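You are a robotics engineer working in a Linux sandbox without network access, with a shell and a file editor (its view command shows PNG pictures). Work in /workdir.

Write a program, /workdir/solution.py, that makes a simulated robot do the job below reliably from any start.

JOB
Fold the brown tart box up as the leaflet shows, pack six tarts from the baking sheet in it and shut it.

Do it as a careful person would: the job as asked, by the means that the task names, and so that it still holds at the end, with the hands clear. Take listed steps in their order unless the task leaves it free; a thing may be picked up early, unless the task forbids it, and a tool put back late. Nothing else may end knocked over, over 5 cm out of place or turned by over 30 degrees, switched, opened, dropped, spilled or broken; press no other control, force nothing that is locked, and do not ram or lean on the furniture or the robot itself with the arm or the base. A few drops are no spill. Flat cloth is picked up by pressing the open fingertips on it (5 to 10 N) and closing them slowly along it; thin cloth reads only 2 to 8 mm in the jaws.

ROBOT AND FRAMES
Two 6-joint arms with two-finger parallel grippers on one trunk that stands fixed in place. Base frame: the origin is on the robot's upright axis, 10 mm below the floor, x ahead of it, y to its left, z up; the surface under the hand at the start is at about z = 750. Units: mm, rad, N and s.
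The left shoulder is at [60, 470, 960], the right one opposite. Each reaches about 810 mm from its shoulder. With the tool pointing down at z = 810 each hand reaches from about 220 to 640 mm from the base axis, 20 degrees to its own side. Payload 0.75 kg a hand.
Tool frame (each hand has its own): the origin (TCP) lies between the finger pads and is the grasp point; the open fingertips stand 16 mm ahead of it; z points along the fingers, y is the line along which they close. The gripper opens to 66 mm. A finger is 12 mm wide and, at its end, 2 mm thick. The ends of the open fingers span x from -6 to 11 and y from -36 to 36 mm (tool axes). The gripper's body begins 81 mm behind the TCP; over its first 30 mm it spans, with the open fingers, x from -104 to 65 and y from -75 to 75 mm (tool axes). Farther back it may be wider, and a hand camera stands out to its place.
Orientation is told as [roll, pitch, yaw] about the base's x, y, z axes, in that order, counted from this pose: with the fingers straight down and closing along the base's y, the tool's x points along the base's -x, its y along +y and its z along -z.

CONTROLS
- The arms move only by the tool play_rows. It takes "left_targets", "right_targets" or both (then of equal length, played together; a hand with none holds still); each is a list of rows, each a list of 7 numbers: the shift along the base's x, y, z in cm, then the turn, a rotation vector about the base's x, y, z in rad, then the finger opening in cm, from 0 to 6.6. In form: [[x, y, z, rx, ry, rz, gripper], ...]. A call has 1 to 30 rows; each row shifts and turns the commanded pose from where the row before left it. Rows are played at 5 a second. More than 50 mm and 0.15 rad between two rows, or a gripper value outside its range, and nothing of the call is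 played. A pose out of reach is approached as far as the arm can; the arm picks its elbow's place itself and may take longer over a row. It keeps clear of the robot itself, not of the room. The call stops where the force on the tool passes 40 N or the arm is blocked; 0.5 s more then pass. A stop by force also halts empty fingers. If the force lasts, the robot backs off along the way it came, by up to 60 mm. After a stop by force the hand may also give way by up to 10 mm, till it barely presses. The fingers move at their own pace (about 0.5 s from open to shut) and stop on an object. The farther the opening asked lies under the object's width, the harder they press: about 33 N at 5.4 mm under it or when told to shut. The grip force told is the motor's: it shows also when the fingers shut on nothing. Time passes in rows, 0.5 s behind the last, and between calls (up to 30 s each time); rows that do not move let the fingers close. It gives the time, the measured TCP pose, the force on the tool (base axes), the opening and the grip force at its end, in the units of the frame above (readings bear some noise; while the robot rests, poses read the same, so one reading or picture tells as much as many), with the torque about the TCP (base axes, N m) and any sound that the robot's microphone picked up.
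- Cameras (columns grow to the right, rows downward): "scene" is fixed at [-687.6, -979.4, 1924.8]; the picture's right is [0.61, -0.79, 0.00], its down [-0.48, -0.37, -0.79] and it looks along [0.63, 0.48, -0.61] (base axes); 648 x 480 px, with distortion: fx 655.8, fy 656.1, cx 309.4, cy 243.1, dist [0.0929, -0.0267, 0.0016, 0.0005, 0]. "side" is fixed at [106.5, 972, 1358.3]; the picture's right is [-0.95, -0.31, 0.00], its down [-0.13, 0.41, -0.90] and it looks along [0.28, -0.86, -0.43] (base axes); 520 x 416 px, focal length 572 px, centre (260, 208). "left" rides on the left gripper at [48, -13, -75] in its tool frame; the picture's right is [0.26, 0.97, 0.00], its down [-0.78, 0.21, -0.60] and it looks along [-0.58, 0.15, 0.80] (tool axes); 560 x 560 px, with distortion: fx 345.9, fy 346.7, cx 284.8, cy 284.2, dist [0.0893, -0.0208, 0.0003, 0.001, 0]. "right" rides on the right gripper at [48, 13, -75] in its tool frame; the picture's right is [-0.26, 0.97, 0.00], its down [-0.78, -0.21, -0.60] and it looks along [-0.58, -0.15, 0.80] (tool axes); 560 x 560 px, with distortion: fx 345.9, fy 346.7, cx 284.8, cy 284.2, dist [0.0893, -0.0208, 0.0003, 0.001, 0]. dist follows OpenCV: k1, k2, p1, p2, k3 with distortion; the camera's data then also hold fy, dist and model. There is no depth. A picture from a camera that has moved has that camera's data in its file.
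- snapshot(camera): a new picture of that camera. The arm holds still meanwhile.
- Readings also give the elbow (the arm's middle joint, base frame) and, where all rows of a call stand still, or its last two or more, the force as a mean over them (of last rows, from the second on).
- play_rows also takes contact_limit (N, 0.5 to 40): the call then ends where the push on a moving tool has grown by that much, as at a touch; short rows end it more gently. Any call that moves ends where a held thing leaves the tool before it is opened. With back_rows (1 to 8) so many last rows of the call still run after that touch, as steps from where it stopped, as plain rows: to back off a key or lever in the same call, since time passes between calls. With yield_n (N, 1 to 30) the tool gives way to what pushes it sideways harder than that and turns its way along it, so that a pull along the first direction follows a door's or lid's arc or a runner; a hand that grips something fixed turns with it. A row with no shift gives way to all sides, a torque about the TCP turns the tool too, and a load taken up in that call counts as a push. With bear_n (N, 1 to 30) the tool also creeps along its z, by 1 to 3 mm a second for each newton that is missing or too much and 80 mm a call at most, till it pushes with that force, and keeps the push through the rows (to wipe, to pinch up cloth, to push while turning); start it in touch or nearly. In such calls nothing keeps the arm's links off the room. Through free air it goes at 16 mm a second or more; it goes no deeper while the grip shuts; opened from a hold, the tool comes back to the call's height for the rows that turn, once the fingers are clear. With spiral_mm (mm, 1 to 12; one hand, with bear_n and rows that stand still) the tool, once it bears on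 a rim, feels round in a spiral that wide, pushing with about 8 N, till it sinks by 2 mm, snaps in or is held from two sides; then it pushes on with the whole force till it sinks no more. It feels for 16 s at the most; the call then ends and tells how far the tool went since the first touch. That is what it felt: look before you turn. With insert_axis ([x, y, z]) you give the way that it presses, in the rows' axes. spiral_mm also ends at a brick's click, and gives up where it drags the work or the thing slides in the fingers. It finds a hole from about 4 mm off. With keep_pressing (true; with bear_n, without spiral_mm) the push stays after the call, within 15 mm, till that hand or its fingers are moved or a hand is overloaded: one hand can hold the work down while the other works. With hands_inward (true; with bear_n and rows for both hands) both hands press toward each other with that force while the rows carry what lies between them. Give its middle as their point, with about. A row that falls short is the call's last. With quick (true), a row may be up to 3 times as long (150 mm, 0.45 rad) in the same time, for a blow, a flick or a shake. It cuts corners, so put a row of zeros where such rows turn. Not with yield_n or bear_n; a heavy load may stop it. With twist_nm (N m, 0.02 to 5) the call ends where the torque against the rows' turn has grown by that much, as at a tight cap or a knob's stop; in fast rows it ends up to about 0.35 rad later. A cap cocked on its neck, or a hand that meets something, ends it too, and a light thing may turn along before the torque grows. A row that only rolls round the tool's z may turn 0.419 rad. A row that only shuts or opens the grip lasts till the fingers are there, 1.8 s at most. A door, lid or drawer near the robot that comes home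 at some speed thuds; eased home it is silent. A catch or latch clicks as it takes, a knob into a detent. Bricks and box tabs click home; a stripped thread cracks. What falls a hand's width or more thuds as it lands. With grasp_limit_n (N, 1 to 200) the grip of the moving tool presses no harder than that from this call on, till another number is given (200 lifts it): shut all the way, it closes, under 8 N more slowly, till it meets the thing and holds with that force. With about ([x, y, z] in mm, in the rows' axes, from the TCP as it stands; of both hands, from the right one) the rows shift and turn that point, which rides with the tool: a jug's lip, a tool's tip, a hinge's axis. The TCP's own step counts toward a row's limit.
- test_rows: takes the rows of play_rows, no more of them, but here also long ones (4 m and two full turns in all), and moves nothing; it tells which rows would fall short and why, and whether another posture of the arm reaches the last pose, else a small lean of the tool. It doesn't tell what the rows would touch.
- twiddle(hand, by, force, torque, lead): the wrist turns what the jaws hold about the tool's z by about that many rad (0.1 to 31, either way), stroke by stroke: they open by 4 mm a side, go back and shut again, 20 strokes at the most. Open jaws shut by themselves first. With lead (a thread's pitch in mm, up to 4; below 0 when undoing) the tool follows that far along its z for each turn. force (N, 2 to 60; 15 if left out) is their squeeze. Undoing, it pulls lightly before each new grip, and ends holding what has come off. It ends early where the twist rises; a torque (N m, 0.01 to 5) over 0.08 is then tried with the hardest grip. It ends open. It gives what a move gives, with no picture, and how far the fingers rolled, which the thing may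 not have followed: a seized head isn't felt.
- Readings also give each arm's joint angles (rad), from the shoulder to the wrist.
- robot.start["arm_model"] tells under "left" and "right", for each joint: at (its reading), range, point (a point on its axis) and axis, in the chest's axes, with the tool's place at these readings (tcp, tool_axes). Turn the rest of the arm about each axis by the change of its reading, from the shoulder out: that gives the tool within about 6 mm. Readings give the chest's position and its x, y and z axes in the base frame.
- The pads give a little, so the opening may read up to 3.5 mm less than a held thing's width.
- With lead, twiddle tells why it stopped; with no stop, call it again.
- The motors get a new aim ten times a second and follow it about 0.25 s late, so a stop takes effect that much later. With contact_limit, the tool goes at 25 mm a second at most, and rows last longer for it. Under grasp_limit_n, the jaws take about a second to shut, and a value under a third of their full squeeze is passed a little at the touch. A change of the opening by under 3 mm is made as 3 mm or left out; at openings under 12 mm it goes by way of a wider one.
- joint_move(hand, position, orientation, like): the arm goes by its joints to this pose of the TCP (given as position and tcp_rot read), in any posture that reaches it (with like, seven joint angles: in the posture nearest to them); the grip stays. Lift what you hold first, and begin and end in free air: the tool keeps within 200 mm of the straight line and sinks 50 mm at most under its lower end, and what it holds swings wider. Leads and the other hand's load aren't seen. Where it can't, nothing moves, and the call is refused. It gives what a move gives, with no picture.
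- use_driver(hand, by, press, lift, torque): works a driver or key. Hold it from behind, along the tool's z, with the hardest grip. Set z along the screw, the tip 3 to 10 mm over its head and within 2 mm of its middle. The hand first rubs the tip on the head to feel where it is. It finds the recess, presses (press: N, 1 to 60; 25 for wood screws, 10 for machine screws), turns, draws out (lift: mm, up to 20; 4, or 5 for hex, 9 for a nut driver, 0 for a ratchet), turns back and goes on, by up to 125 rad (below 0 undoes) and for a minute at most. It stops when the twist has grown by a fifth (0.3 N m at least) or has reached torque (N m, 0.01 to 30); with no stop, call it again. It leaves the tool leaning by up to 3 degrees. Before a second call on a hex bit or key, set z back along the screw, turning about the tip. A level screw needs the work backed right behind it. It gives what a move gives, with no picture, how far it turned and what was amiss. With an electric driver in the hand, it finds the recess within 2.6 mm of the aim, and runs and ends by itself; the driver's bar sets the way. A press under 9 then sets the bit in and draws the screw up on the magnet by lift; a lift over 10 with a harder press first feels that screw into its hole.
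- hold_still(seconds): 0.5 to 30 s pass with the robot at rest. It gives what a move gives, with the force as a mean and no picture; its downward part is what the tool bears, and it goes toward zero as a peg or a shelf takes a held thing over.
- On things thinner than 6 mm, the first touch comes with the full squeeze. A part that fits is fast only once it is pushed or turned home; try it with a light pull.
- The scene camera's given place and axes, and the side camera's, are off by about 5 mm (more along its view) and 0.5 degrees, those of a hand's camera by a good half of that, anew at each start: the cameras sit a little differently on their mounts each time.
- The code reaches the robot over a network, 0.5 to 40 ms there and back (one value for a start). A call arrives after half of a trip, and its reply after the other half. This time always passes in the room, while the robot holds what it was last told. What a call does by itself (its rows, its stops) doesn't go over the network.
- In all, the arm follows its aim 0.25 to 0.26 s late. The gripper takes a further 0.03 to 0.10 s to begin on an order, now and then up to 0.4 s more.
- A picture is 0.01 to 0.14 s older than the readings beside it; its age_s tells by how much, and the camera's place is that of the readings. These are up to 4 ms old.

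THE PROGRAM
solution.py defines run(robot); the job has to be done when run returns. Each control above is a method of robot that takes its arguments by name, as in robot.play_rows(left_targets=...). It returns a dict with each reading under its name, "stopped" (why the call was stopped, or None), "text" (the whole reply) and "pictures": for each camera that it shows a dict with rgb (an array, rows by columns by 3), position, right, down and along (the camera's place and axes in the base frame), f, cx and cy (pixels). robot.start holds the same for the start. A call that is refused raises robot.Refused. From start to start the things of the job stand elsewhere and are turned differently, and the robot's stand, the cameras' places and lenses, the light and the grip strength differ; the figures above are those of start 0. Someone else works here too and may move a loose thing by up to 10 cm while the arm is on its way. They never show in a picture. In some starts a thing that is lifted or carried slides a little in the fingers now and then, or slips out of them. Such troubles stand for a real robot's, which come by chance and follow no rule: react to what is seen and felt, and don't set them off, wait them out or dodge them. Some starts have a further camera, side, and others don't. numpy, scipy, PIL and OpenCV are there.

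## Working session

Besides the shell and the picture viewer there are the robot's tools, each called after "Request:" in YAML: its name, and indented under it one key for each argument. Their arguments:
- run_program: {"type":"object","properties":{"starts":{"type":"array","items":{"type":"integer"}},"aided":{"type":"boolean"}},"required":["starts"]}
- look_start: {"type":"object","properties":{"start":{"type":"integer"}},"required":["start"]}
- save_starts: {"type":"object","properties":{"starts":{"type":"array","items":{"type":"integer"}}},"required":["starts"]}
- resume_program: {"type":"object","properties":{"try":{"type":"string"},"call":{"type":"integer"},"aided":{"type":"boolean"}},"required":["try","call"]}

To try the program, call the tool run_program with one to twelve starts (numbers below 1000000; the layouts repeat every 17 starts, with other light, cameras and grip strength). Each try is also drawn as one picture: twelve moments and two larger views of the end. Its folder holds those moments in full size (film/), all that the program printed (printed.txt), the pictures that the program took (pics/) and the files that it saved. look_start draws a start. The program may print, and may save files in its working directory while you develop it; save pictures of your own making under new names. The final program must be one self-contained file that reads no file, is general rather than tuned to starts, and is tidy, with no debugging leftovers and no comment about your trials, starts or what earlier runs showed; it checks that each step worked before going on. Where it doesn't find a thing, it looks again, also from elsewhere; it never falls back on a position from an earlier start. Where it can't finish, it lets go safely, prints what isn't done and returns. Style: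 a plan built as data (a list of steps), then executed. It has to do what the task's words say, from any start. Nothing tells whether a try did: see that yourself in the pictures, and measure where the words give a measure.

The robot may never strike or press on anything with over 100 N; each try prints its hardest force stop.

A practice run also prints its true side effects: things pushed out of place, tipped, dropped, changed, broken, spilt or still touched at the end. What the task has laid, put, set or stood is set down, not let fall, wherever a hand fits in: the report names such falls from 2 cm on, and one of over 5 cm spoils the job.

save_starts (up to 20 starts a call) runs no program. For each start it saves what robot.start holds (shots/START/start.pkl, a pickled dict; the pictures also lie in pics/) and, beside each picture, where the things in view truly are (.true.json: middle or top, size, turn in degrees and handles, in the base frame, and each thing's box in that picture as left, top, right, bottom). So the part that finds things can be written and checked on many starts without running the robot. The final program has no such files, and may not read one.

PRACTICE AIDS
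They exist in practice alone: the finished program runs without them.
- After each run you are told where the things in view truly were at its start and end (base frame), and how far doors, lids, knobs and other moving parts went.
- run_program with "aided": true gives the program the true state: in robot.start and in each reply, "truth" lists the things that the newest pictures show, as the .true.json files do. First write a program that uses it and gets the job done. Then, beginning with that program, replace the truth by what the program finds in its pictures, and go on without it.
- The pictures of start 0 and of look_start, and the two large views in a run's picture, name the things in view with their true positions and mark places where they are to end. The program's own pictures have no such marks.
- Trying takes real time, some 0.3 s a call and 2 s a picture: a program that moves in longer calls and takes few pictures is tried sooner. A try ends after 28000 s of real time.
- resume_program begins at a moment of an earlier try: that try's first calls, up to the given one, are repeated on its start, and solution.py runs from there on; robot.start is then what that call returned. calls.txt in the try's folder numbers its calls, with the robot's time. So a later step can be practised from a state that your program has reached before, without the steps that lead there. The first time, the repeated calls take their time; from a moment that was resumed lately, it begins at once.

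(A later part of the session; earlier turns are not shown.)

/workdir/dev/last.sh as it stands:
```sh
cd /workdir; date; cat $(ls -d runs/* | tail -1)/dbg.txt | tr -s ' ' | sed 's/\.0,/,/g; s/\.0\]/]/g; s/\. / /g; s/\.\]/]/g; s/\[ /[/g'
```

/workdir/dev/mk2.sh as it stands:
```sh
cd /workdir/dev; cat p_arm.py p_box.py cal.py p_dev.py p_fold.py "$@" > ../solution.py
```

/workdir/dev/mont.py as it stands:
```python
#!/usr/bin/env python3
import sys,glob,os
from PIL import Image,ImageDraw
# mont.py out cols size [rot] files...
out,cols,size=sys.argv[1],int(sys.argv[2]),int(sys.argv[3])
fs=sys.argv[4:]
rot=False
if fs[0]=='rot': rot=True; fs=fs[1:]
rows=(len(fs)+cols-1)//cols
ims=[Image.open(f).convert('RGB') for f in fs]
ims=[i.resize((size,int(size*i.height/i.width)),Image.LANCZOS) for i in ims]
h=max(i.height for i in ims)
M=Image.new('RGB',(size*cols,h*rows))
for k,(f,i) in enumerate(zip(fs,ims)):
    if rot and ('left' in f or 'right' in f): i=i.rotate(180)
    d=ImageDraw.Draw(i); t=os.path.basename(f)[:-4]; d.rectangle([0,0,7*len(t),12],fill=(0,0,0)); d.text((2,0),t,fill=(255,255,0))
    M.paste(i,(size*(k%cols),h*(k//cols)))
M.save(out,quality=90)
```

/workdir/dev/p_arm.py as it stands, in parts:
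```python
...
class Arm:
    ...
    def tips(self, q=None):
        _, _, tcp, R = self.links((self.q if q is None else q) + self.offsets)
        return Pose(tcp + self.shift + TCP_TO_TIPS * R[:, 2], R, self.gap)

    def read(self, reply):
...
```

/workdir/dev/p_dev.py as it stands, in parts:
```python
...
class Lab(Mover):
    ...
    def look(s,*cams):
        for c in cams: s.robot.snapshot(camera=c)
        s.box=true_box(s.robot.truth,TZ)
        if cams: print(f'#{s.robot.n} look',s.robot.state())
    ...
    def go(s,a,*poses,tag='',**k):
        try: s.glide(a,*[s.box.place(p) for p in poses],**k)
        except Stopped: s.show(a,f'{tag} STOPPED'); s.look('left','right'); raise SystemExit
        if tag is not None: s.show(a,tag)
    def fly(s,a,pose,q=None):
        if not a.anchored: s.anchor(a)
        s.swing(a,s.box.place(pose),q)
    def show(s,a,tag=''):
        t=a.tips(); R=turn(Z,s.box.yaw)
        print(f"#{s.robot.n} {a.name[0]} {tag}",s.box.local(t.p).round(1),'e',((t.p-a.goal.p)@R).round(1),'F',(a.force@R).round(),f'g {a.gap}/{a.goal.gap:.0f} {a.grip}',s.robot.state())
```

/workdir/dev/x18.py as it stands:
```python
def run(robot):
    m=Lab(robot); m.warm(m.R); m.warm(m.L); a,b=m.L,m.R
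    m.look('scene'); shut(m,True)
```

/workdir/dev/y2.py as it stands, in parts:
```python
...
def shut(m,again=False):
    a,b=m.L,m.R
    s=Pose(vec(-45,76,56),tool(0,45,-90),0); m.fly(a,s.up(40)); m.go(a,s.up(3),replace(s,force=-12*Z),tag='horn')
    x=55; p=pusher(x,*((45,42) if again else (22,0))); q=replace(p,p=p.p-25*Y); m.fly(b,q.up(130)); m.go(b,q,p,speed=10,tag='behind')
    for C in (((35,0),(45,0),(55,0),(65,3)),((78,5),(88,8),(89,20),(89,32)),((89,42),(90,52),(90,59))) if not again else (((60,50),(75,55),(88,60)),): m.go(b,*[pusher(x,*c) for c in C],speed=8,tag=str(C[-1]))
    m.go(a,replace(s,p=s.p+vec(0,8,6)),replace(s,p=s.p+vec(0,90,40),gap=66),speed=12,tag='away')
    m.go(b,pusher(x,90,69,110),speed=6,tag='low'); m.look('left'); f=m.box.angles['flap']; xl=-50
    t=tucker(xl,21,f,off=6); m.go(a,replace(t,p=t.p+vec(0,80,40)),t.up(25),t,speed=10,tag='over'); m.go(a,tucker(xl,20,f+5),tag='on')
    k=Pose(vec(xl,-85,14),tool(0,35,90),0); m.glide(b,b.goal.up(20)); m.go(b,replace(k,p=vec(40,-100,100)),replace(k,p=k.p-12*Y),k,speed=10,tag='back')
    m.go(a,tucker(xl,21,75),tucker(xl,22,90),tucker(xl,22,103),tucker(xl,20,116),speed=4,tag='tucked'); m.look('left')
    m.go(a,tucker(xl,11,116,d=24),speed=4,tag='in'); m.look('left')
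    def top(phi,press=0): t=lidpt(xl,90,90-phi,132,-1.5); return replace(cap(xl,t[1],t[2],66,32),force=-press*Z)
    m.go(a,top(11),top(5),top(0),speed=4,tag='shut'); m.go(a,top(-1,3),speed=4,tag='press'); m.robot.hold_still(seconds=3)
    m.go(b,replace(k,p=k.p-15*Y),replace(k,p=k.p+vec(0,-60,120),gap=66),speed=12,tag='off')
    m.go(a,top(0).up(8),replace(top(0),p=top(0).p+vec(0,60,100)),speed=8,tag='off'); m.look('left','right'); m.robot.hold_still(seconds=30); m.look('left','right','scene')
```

View /workdir/pics/b.jpg

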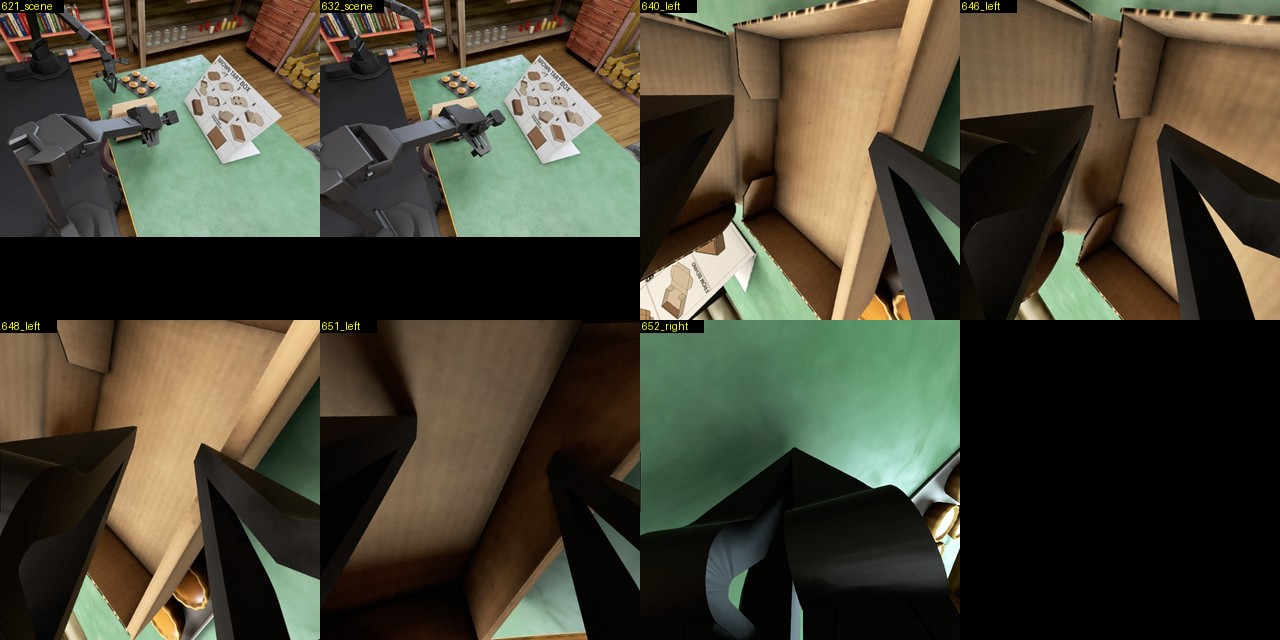

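```bash
cd /workdir; python3 - <<'EOF'
s=open('dev/y2.py').read()
s=s.replace("(45,42) if again","(45,48,14) if again")
s=s.replace("(((60,50),(75,55),(88,60)),)","(((60,48,14),(75,48,14),(91,50,14)),((91,56,30),(91,59,70),(90,60,115)))")
open('dev/y2.py','w').write(s)
s=open('dev/p_dev.py').read()
s=s.replace("        if tag is not None: s.show(a,tag)\n","        if tag is not None: s.show(a,tag)\n        if np.linalg.norm(a.tips().p-a.goal.p)>22 and os.getcwd()!='/tmp/dry': s.look('left','right'); raise SystemExit\n")
open('dev/p_dev.py','w').write(s)
EOF
sh dev/mk2.sh y1.py y2.py x18.py; python3 dev/dry.py 5 052_start5
```

```text
call 21 hands 12 mm apart (array([-106. ,  -22. , -106.8]), array([  4.29,  75.  , -81.  ]))
call 22 hands 19 mm apart (array([-30., -75., -81.]), array([ 65.,  25., -77.]))
call 23 hands 21 mm apart (array([-30., -75., -81.]), array([ 65.,  25., -68.]))
ok 39 calls 72 s
```

Request:
resume_program:
  try: "052_start5"
  call: 550
  aided: true

```text
start 5: the program ran to its end; ended at 1286 s after 31 calls; force stops 0; side effects: tart box flap is still touched; tart box roll is still touched; picture: runs/054_start5/film.png
truly, at the start (base frame, mm): brown tart box middle [398.0, -130.0, 742.0], turned -178.0 degrees; tart middle [463.0, 313.0, 754.0], turned 78.0 degrees; brown tart box inside top [398.0, -132.0, 743.0], turned -178.0 degrees; tart middle [568.0, 272.0, 754.0], turned 41.0 degrees; tart middle [594.0, 202.0, 754.0], turned -33.0 degrees; tart middle [543.0, 341.0, 754.0], turned 115.0 degrees; tart middle [515.0, 173.0, 754.0], turned -70.0 degrees; tart middle [489.0, 243.0, 754.0], turned 4.0 degrees; brown tart box front wall middle [395.0, -23.0, 742.0], turned to -0.0 degrees (shut 90.0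, open 0.0); brown tart box wall top middle [394.0, 6.0, 742.0], turned to -0.0 degrees (shut 90.0, open 0.0); brown tart box inner wall middle [393.0, 34.0, 742.0], turned to -0.0 degrees (shut 90.0, open 0.0); brown tart box right front ear middle [263.0, -27.0, 742.0], turned to -0.0 degrees (shut 90.0, open 0.0); brown tart box right side middle [266.0, -134.0, 742.0], turned to 0.0 degrees (shut 90.0, open 0.0); baking sheet middle [529.0, 257.0, 745.0], turned 20.0 degrees; brown tart box left front ear middle [527.0, -19.0, 742.0], turned to -0.0 degrees (shut 90.0, open 0.0); brown tart box left side middle [530.0, -126.0, 742.0], turned to 0.0 degrees (shut 90.0, open 0.0)
truly, at the end (base frame, mm): brown tart box middle [383.0, -11.0, 753.0], turned 174.0 degrees; tart middle [463.0, 313.0, 754.0], turned 78.0 degrees; tart middle [568.0, 272.0, 754.0], turned 41.0 degrees; tart middle [594.0, 202.0, 754.0], turned -33.0 degrees; tart middle [543.0, 341.0, 754.0], turned 115.0 degrees; tart middle [515.0, 173.0, 754.0], turned -70.0 degrees; tart middle [489.0, 243.0, 754.0], turned 4.0 degrees; brown tart box right back ear middle [298.0, -77.0, 789.0], turned to 89.4 degrees (shut 90.0, open 0.0); brown tart box lid flap middle [391.0, 62.0, 799.0], turned to 98.6 degrees (shut 90.0, open 0.0); brown tart box back wall middle [375.0, -89.0, 790.0], turned to 86.7 degrees (shut 90.0, open 0.0); brown tart box wall top middle [392.0, 73.0, 792.0], turned to 95.3 degrees (shut 90.0, open 0.0); brown tart box inner wall middle [391.0, 66.0, 768.0], turned to 83.9 degrees (shut 90.0, open 0.0); brown tart box lid middle [383.0, -11.0, 818.0], turned to 83.4 degrees (shut 90.0, open 0.0); brown tart box front wall middle [392.0, 73.0, 767.0], turned to 89.4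 degrees (shut 90.0, open 0.0); brown tart box right lid wing middle [284.0, 3.0, 798.0], turned to 95.0 degrees (shut 90.0, open 0.0); brown tart box right side middle [278.0, 3.0, 778.0], turned to 89.8 degrees (shut 90.0, open 0.0)
truly, parts that move: brown tart box front wall turns from 90 (shut) to 0 (open) degrees: -0 at the start, -0 to 89.5 on the way, 89.4 at the end; brown tart box wall top turns from 90 (shut) to 0 (open) degrees: -0 at the start, -0 to 95.3 on the way, 95.3 at the end; brown tart box inner wall turns from 90 (shut) to 0 (open) degrees: -0 at the start, -0 to 90.6 on the way, 83.9 at the end; brown tart box right front ear turns from 90 (shut) to 0 (open) degrees: -0 at the start, -0 to 89.6 on the way, 89.6 at the end; brown tart box right side turns from 90 (shut) to 0 (open) degrees: 0 at the start, 0 to 89.8 on the way, 89.8 at the end; brown tart box left front ear turns from 90 (shut) to 0 (open) degrees: -0 at the start, -0 to -0 on the way, -0 at the end; brown tart box left side turns from 90 (shut) to 0 (open) degrees: 0 at the start, 0 to 89.7 on the way, 89.7 at the end; brown tart box lid turns from 90 (shut) to 0 (open) degrees: 48.3 at the start, 48.3 to 83.7 on the way, 83.4 at the end
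```

```bash
cd /workdir; sh dev/last.sh; d=$(ls -d runs/* | tail -1); python3 dev/mont.py pics/b.jpg 4 320 $(ls $d/pics/*.png | tail -8)
```

```text
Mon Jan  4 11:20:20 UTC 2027
#11 look lid=48 flap=55 c2=89 NFE=90 c1=89 c3=91 FW=90 NW=96 NS=90 NBE=89 c4=49 FBE=90 box=(384, -25, 742, -5, 0)
#13 l horn [-47 76.4 55.1] e [-2 0.4 -0.9] F [-0 -1 16] g 0.0/0 24.5 c2=90 c3=89 FS=90
#15 r behind [55.4 -120.8 52.9] e [0.4 0.1 1.1] F [-6 -5 3] g 0.0/0 26.0 c2=93 c3=86
#16 r (91, 50, 14) [57.8 -74.6 65.6] e [2.8 -2.3 1.2] F [-7 -8 2] g 0.0/0 26.0 lid=53 c2=94 c1=90 c4=85
#17 r (90, 60, 115) [55.7 15.6 114.7] e [0.7 -0.9 2.1] F [-8 -8 0] g 0.0/0 25.7 lid=63 c3=85
#18 l away [-45 165.9 96.2] e [-0 -0.1 0.2] F [7 -4 -6] g 65.9/66 0.0 lid=65 box=(385, -21, 742, -5, 0)
#19 r low [55.6 21.8 100 ] e [0.6 1.7 5.2] F [-6 -7 3] g 0.0/0 25.8 lid=71
#20 look 
#21 l over [-49.8 60.7 100.5] e [0.2 -1.4 2.1] F [1 -1 4] g 52.9/53 0.1 lid=74
#22 l on [-50.8 59.1 92.9] e [-0.8 -1.3 0.5] F [8 -9 -2] g 50.0/49 0.3 lid=75 box=(384, -21, 742, -5, 0)
#24 r back [-50.4 -86.2 14.6] e [-0.4 -1.2 0.6] F [-4 -5 4] g 0.0/0 25.9 c4=86
#25 l tucked [-46.9 52.1 86 ] e [3.1 3.6 -1 ] F [2 1 3] g 31.7/32 0.9 lid=76 flap=96 box=(385, -22, 742, -5, 0)
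#26 look 
#27 l in [-46 56.1 67.7] e [4 3.3 -0.4] F [1 2 4] g 28.1/30 1.3 lid=84 flap=98 NW=95 c4=87 box=(385, -23, 742, -5, 0)
#28 look 
#29 l shut [-49 59.9 69.3] e [1 -18.5 32.7] F [-8 3 30] g 62.8/66 0.0 lid=83 c2=95 c1=89 c3=84 box=(383, -11, 753, -6, 8)
#31 look flap=99
```

View /workdir/pics/b.jpg

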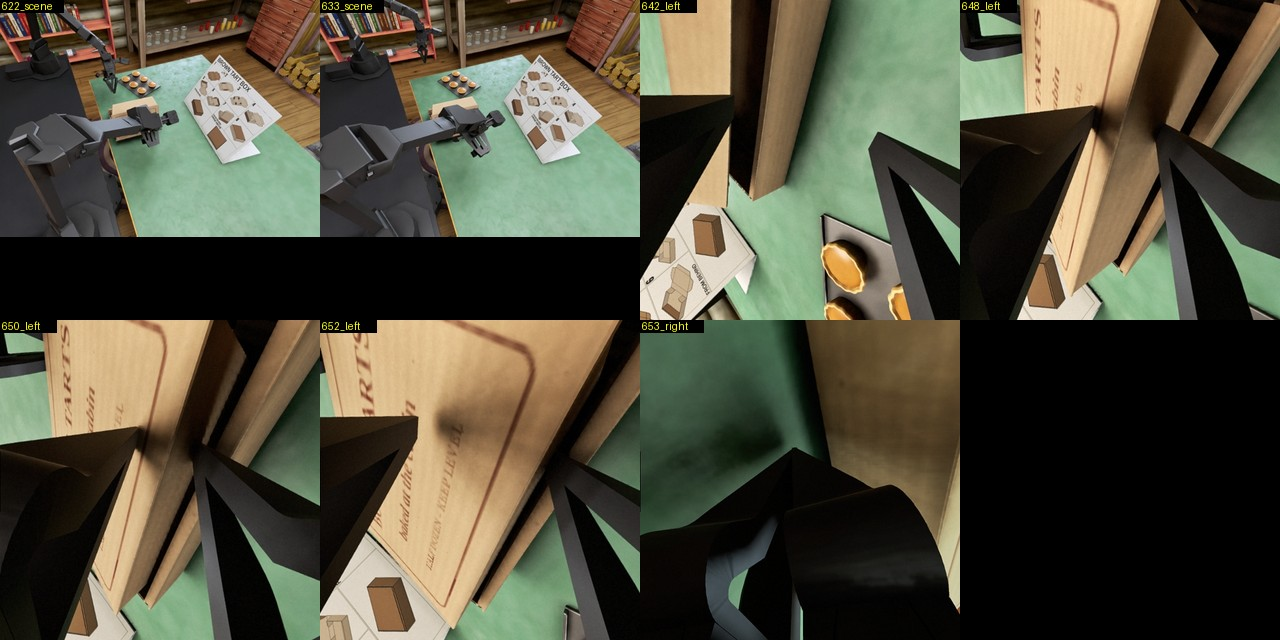

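```bash
cd /workdir && wc -l dev/*.py
```

```text
    60 dev/ba.py
     1 dev/cal.py
    23 dev/cam.py
    52 dev/dry.py
    24 dev/e1.py
    30 dev/e10.py
    37 dev/e11.py
    42 dev/e12.py
    22 dev/e13.py
    29 dev/e14.py
    27 dev/e2.py
    26 dev/e3.py
    22 dev/e4.py
    25 dev/e5.py
    31 dev/e6.py
    37 dev/e7.py
    21 dev/e8.py
    19 dev/e9.py
    67 dev/fit0.py
    30 dev/hinges.py
    42 dev/kfit.py
    47 dev/kfit2.py
    13 dev/kin.py
   156 dev/lib.py
    30 dev/lib0.py
    33 dev/lib1.py
    97 dev/lib2.py
    23 dev/mkcal.py
    18 dev/mont.py
    20 dev/mosaic.py
   256 dev/p_arm.py
    80 dev/p_box.py
    57 dev/p_dev.py
    61 dev/p_fold.py
    17 dev/plot.py
    19 dev/sfit.py
    17 dev/sfit2.py
    20 dev/top.py
    26 dev/x1.py
    21 dev/x10.py
    24 dev/x11.py
    11 dev/x12.py
     5 dev/x13.py
    10 dev/x14.py
    28 dev/x15.py
    13 dev/x16.py
     7 dev/x17.py
     3 dev/x18.py
    21 dev/x2.py
    23 dev/x3.py
    11 dev/x4.py
    12 dev/x5.py
    18 dev/x6.py
     7 dev/x7.py
     9 dev/x8.py
     4 dev/x9.py
    89 dev/y1.py
    82 dev/y1t.py
    90 dev/y2.py
  2145 total
```

```bash
cd /workdir && cat dev/p_arm.py
```

```text
import re
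from dataclasses import dataclass, field, replace

import cv2
import numpy as np
from scipy.spatial.transform import Rotation

X, Y, Z = np.eye(3)
DOWN = np.diag([-1.0, 1.0, -1.0])
HANDS = ("left", "right")


class Failed(Exception):
    """A step could not be done."""


class Stopped(Exception):
    """The robot ended a move early."""


class Unreachable(Exception):
    """No posture of the arm gives the pose."""


def vec(*values):
    return np.array(values, float)


def cos(degrees):
    return np.cos(np.radians(degrees))


def sin(degrees):
    return np.sin(np.radians(degrees))


def heading(degrees):
    return vec(cos(degrees), sin(degrees), 0)


def spin(rotation_vector):
    return cv2.Rodrigues(np.asarray(rotation_vector, float))[0]


def turn(axis, degrees):
    return spin(np.radians(degrees) * axis)


def rotation_vector(matrix):
    return Rotation.from_matrix(matrix).as_rotvec()


def tool(yaw, tilt=0.0, toward=0.0):
    """Tool axes: the hand camera looks toward `yaw`; the fingers lean by `tilt` to point toward `toward`."""
    return turn(heading(toward - 90), tilt) @ turn(Z, yaw) @ DOWN


@dataclass
class Pose:
    """The point between the fingertips, the tool axes, the opening, and a force to bear with at `lever` along y."""
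    p: np.ndarray
    R: np.ndarray
    gap: float
    force: np.ndarray = field(default_factory=lambda: np.zeros(3))
    lever: float = 0.0

    def up(self, height, **changes):
        return replace(self, p=self.p + height * Z, force=np.zeros(3), **changes)


# ---------------------------------------------------------------- the arms

UPPER_ARM, FOREARM, WRIST_TO_TCP, TCP_TO_TIPS = vec(59.55, 0, 300), 300.0, 199.8, 16.0
JOINT_RANGE = np.array([[-3.05, 3.05], [-1.81, 1.22], [0.04, 3.1], [-3.05, 3.05], [-1.83, 2.19], [-3.05, 3.05]])
JOINT_STIFFNESS = vec(65, 330, 300, 15, 55, 15)
JOINT_FRICTION = vec(3.5, 12, 7, 15, 6, 15) / 1000
USUAL_POSTURE = vec(0, 0, 1, 0, 1, 0)


class Arm:
    """Kinematics of one arm, with its calibration and a model of its sag and friction."""

    def __init__(self, name):
        self.name = name
        self.side = 1.0 if name == "right" else -1.0
        self.shoulder = vec(60, -470 * self.side, 960)
        self.offsets, self.shift = np.zeros(6), np.zeros(3)
        self.direction, self.travel = np.zeros(6), np.zeros(6)
        self.lag = np.c_[np.zeros(6), vec(0, 0.003, 0.002, 0.04, 0.02, 0), -JOINT_FRICTION, np.zeros(6)]
        spreads = ((0, 0), (0.002, 0.001), (0.004, 0.002), (0.03, 0.01), (0.02, 0.005), (0, 0))
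        self.lag_covariance = np.array([np.diag([0.006, sag, 0.004, load]) ** 2 for sag, load in spreads])

    def links(self, q):
        """Points on the six joint axes, the axes, the TCP and the tool axes."""
        waist = spin(self.side * q[0] * Z)
        upper = waist @ spin(q[1] * Y)
        fore = upper @ spin(q[2] * Y)
        rolled = fore @ spin(self.side * q[3] * Z)
        R = rolled @ spin(q[4] * Y) @ spin(self.side * q[5] * Z)
        elbow = self.shoulder + upper @ UPPER_ARM
        wrist = elbow + FOREARM * fore[:, 2]
        points = np.array([self.shoulder, self.shoulder, elbow, wrist, wrist, wrist])
        axes = np.array([self.side * Z, waist[:, 1], waist[:, 1], self.side * fore[:, 2], rolled[:, 1],
                         self.side * R[:, 2]])
        return points, axes, wrist + WRIST_TO_TCP * R[:, 2], R

    def joints(self, tcp, R, near):
        wrist = tcp - WRIST_TO_TCP * R[:, 2] - self.shoulder
        upper, crank = np.linalg.norm(UPPER_ARM), np.arctan2(UPPER_ARM[0], UPPER_ARM[2])
        cosine = (wrist @ wrist - upper ** 2 - FOREARM ** 2) / (2 * upper * FOREARM)
        if abs(cosine) > 1:
            raise Unreachable
        bend, waist = np.arccos(cosine), np.arctan2(wrist[1], wrist[0])
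        shoulder = (np.arctan2(np.hypot(wrist[0], wrist[1]), wrist[2]) - crank
                    - np.arctan2(FOREARM * np.sin(bend), upper + FOREARM * cosine))
        M = (spin(waist * Z) @ spin((shoulder + bend + crank) * Y)).T @ R
        options = []
        for flip in (1, -1):
            q = vec(self.side * waist, shoulder, bend + crank,
                    self.side * np.arctan2(flip * M[1, 2], flip * M[0, 2]), flip * np.arccos(np.clip(M[2, 2], -1, 1)),
                    self.side * np.arctan2(flip * M[2, 1], -flip * M[2, 0]))
            if (q > JOINT_RANGE[:, 0]).all() and (q < JOINT_RANGE[:, 1]).all():
                options.append(q)
        if not options:
            raise Unreachable
        return min(options, key=lambda q: np.abs(q - near) @ [1, 1, 1, 2, 1, 1])

    def solve(self, pose, near):
        """The joint readings at which the fingertips truly stand at the pose."""
        return self.joints(pose.p - TCP_TO_TIPS * pose.R[:, 2] - self.shift, pose.R, near) - self.offsets

    def tips(self, q=None):
        _, _, tcp, R = self.links((self.q if q is None else q) + self.offsets)
        return Pose(tcp + self.shift + TCP_TO_TIPS * R[:, 2], R, self.gap)

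    def read(self, reply):
        q = np.array(reply[self.name + "_joint angles"])[[0, 1, 3, 4, 5, 6]]
        points, axes, tcp, _ = self.links(q)
        jacobian = np.cross(axes, tcp - points)[:3].T
        finer = np.linalg.lstsq(jacobian, reply[self.name + "_position"] - tcp, rcond=0.05)[0]
        self.q = q + np.r_[np.clip(finer, -0.001, 0.001), 0, 0, 0]
        self.gap = reply[self.name + "_finger_gap"]
        self.grip = reply[self.name + "_gripper_force"]
        self.force = np.array(reply[self.name + "_ft_force"])

    def lag_terms(self, q, direction):
        points, axes, _, R = self.links(q)
        shoulder, elbow, wrist = points[1:4]
        centres = np.array([0.3 * shoulder + 0.7 * elbow, 0.65 * elbow + 0.35 * wrist, 0.17 * elbow + 0.83 * wrist,
                            wrist + R @ vec(0, 0, 47), wrist + R @ vec(10, 0, 105)])
        carried = np.triu(np.ones((6, 5)), -1) * vec(0.79, 0.32, 0.41, 0.115, 0.59)
        arms = carried @ centres - carried.sum(1)[:, None] * points
        weight = 9.81e-3 * (arms[:, 0] * axes[:, 1] - arms[:, 1] * axes[:, 0])
        return np.c_[np.ones(6), weight, direction, direction * (np.abs(weight) - [0, 6, 3, 0, 0, 0])]

    def command(self, q, pose):
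        """The TCP pose to ask for, so that the soft joints come to q and bear with the pose's force."""
        step, self.planned = q - self.planned, q
        self.travel = np.where(step * self.direction >= 0, self.travel, 0) + np.abs(step)
        self.direction = np.clip(self.direction + step / 0.002, -1, 1)
        direction = self.direction.copy()
        if pose.force[2] < -3:
            direction[1] = 0.6 + 0.4 * direction[1]
        points, axes, tcp, R = self.links(q)
        torque = np.cross(axes, tcp + R @ vec(0, pose.lever, TCP_TO_TIPS) - points) @ pose.force / 1000
        self.asked = q - (self.lag_terms(q, direction) * self.lag).sum(1) + torque / JOINT_STIFFNESS
        return self.links(self.asked)[2:]

    def learn(self):
        """Refine sag and friction from where a move through free air has come to rest."""
        for j, terms in enumerate(self.lag_terms(self.q, self.direction)):
            miss = self.q[j] - self.asked[j] - self.lag[j] @ terms
            if self.travel[j] > 0.03 and abs(miss) < 0.08:
                spread = self.lag_covariance[j] @ terms
                gain = spread / (terms @ spread + 0.002 ** 2)
                self.lag[j] += gain * miss
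                self.lag_covariance[j] -= np.outer(gain, spread)

    def line(self, start, goal, q, speed):
        """Joint postures and poses, one for each row, along the straight way from start to goal."""
        swing = rotation_vector(goal.R @ start.R.T)
        rows = int(max(np.linalg.norm(goal.p - start.p), 100 * np.linalg.norm(swing), abs(goal.gap - start.gap) / 2,
                       np.linalg.norm(goal.force - start.force)) / speed) + 1
        path = []
        for t in np.arange(1, rows + 1) / rows:
            pose = Pose(start.p + t * (goal.p - start.p), spin(t * swing) @ start.R, start.gap + t * (goal.gap - start.gap),
                        start.force + t * (goal.force - start.force), start.lever + t * (goal.lever - start.lever))
            before, q = q, self.solve(pose, q)
            parts = int(np.abs(q - before).max() / 0.15) + 1
            path += [(before + (q - before) * (k + 1) / parts, pose) for k in range(parts)]
        return path


class Mover:
    """Plays paths on the robot and keeps track of what each arm was last told."""

    def __init__(self, robot):
        self.robot = robot
        self.arms = {name: Arm(name) for name in HANDS}
        self.take(robot.start)

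    def take(self, reply):
        self.reply = reply
        for arm in self.arms.values():
            arm.read(reply)

    def anchor(self, arm):
        """Make the commanded pose a known one, a little above where the hand is in free air."""
        tcp, R = arm.links(arm.q)[2:]
        arm.aim = (tcp + 15 * Z, R)
        self.take(self.robot.joint_move(hand=arm.name, position=arm.aim[0].tolist(),
                                        orientation=Rotation.from_matrix(R @ DOWN).as_euler("xyz").tolist(),
                                        like=np.insert(arm.q, 2, 0).tolist()))
        arm.planned, arm.goal, arm.anchored = arm.q, arm.tips(), True

    def play(self, arm, path, holding=False, **options):
        """Play the path; unless something is being carried, go on where the robot merely misses a thing in the jaws."""
        rows, places = [], []
        for place, (q, pose) in enumerate(path):
            aim = arm.command(q, pose)
            shift, swing = aim[0] - arm.aim[0], rotation_vector(aim[1] @ arm.aim[1].T)
            parts = int(max(np.linalg.norm(shift) / 48, np.linalg.norm(swing) / 0.145)) + 1
            rows += [np.r_[shift / 10 / parts, swing / parts, np.clip(pose.gap, 0, 66) / 10].tolist()] * parts
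            places += [place] * parts
            arm.aim, arm.goal = aim, pose
        for first in range(0, len(rows), 30):
            self.take(self.robot.play_rows(**{arm.name + "_targets": rows[first:first + 30]}, **options))
            reason = self.reply["stopped"] or ("the arm fell short" if "out of reach" in self.reply["text"] else "")
            if reason:
                for each in self.arms.values():
                    each.planned, each.goal, each.anchored, each.direction = each.q, each.tips(), False, np.zeros(6)
                    each.aim = each.command(each.q, each.goal)
                if holding or "left the tool" not in reason:
                    raise Stopped(reason)
                row = re.search(r"in row (\d+)", self.reply["text"])
                done = min(first + (int(row.group(1)) if row else 30), len(rows))
                return self.play(arm, path[min(places[done - 1] + 1, len(path) - 1):], **options)

    def glide(self, arm, *poses, speed=6, **options):
        """Go through the poses in straight lines, by `speed` mm a row."""
        path, start = [(arm.planned, None)], arm.goal
        for pose in poses:
            path += arm.line(start, pose, path[-1][0], speed)
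            start = pose
        self.play(arm, path[1:], **options)

    def swing(self, arm, pose, q=None):
        """Go to the pose through free air by the joints."""
        start, q = arm.planned, arm.solve(pose, USUAL_POSTURE) if q is None else q
        rows = int(max(np.abs(q - start).max() / 0.13, np.linalg.norm(arm.goal.p - pose.p) / 35)) + 1
        shares = np.r_[np.arange(1, rows) / rows, 1 - 0.3 / rows, 1]
        self.play(arm, [(start + t * (q - start), pose) for t in shares])
        arm.learn()

    def grip(self, arm, gap, limit=200):
        self.play(arm, [(arm.planned, replace(arm.goal, gap=gap))] * 2, grasp_limit_n=limit)
```

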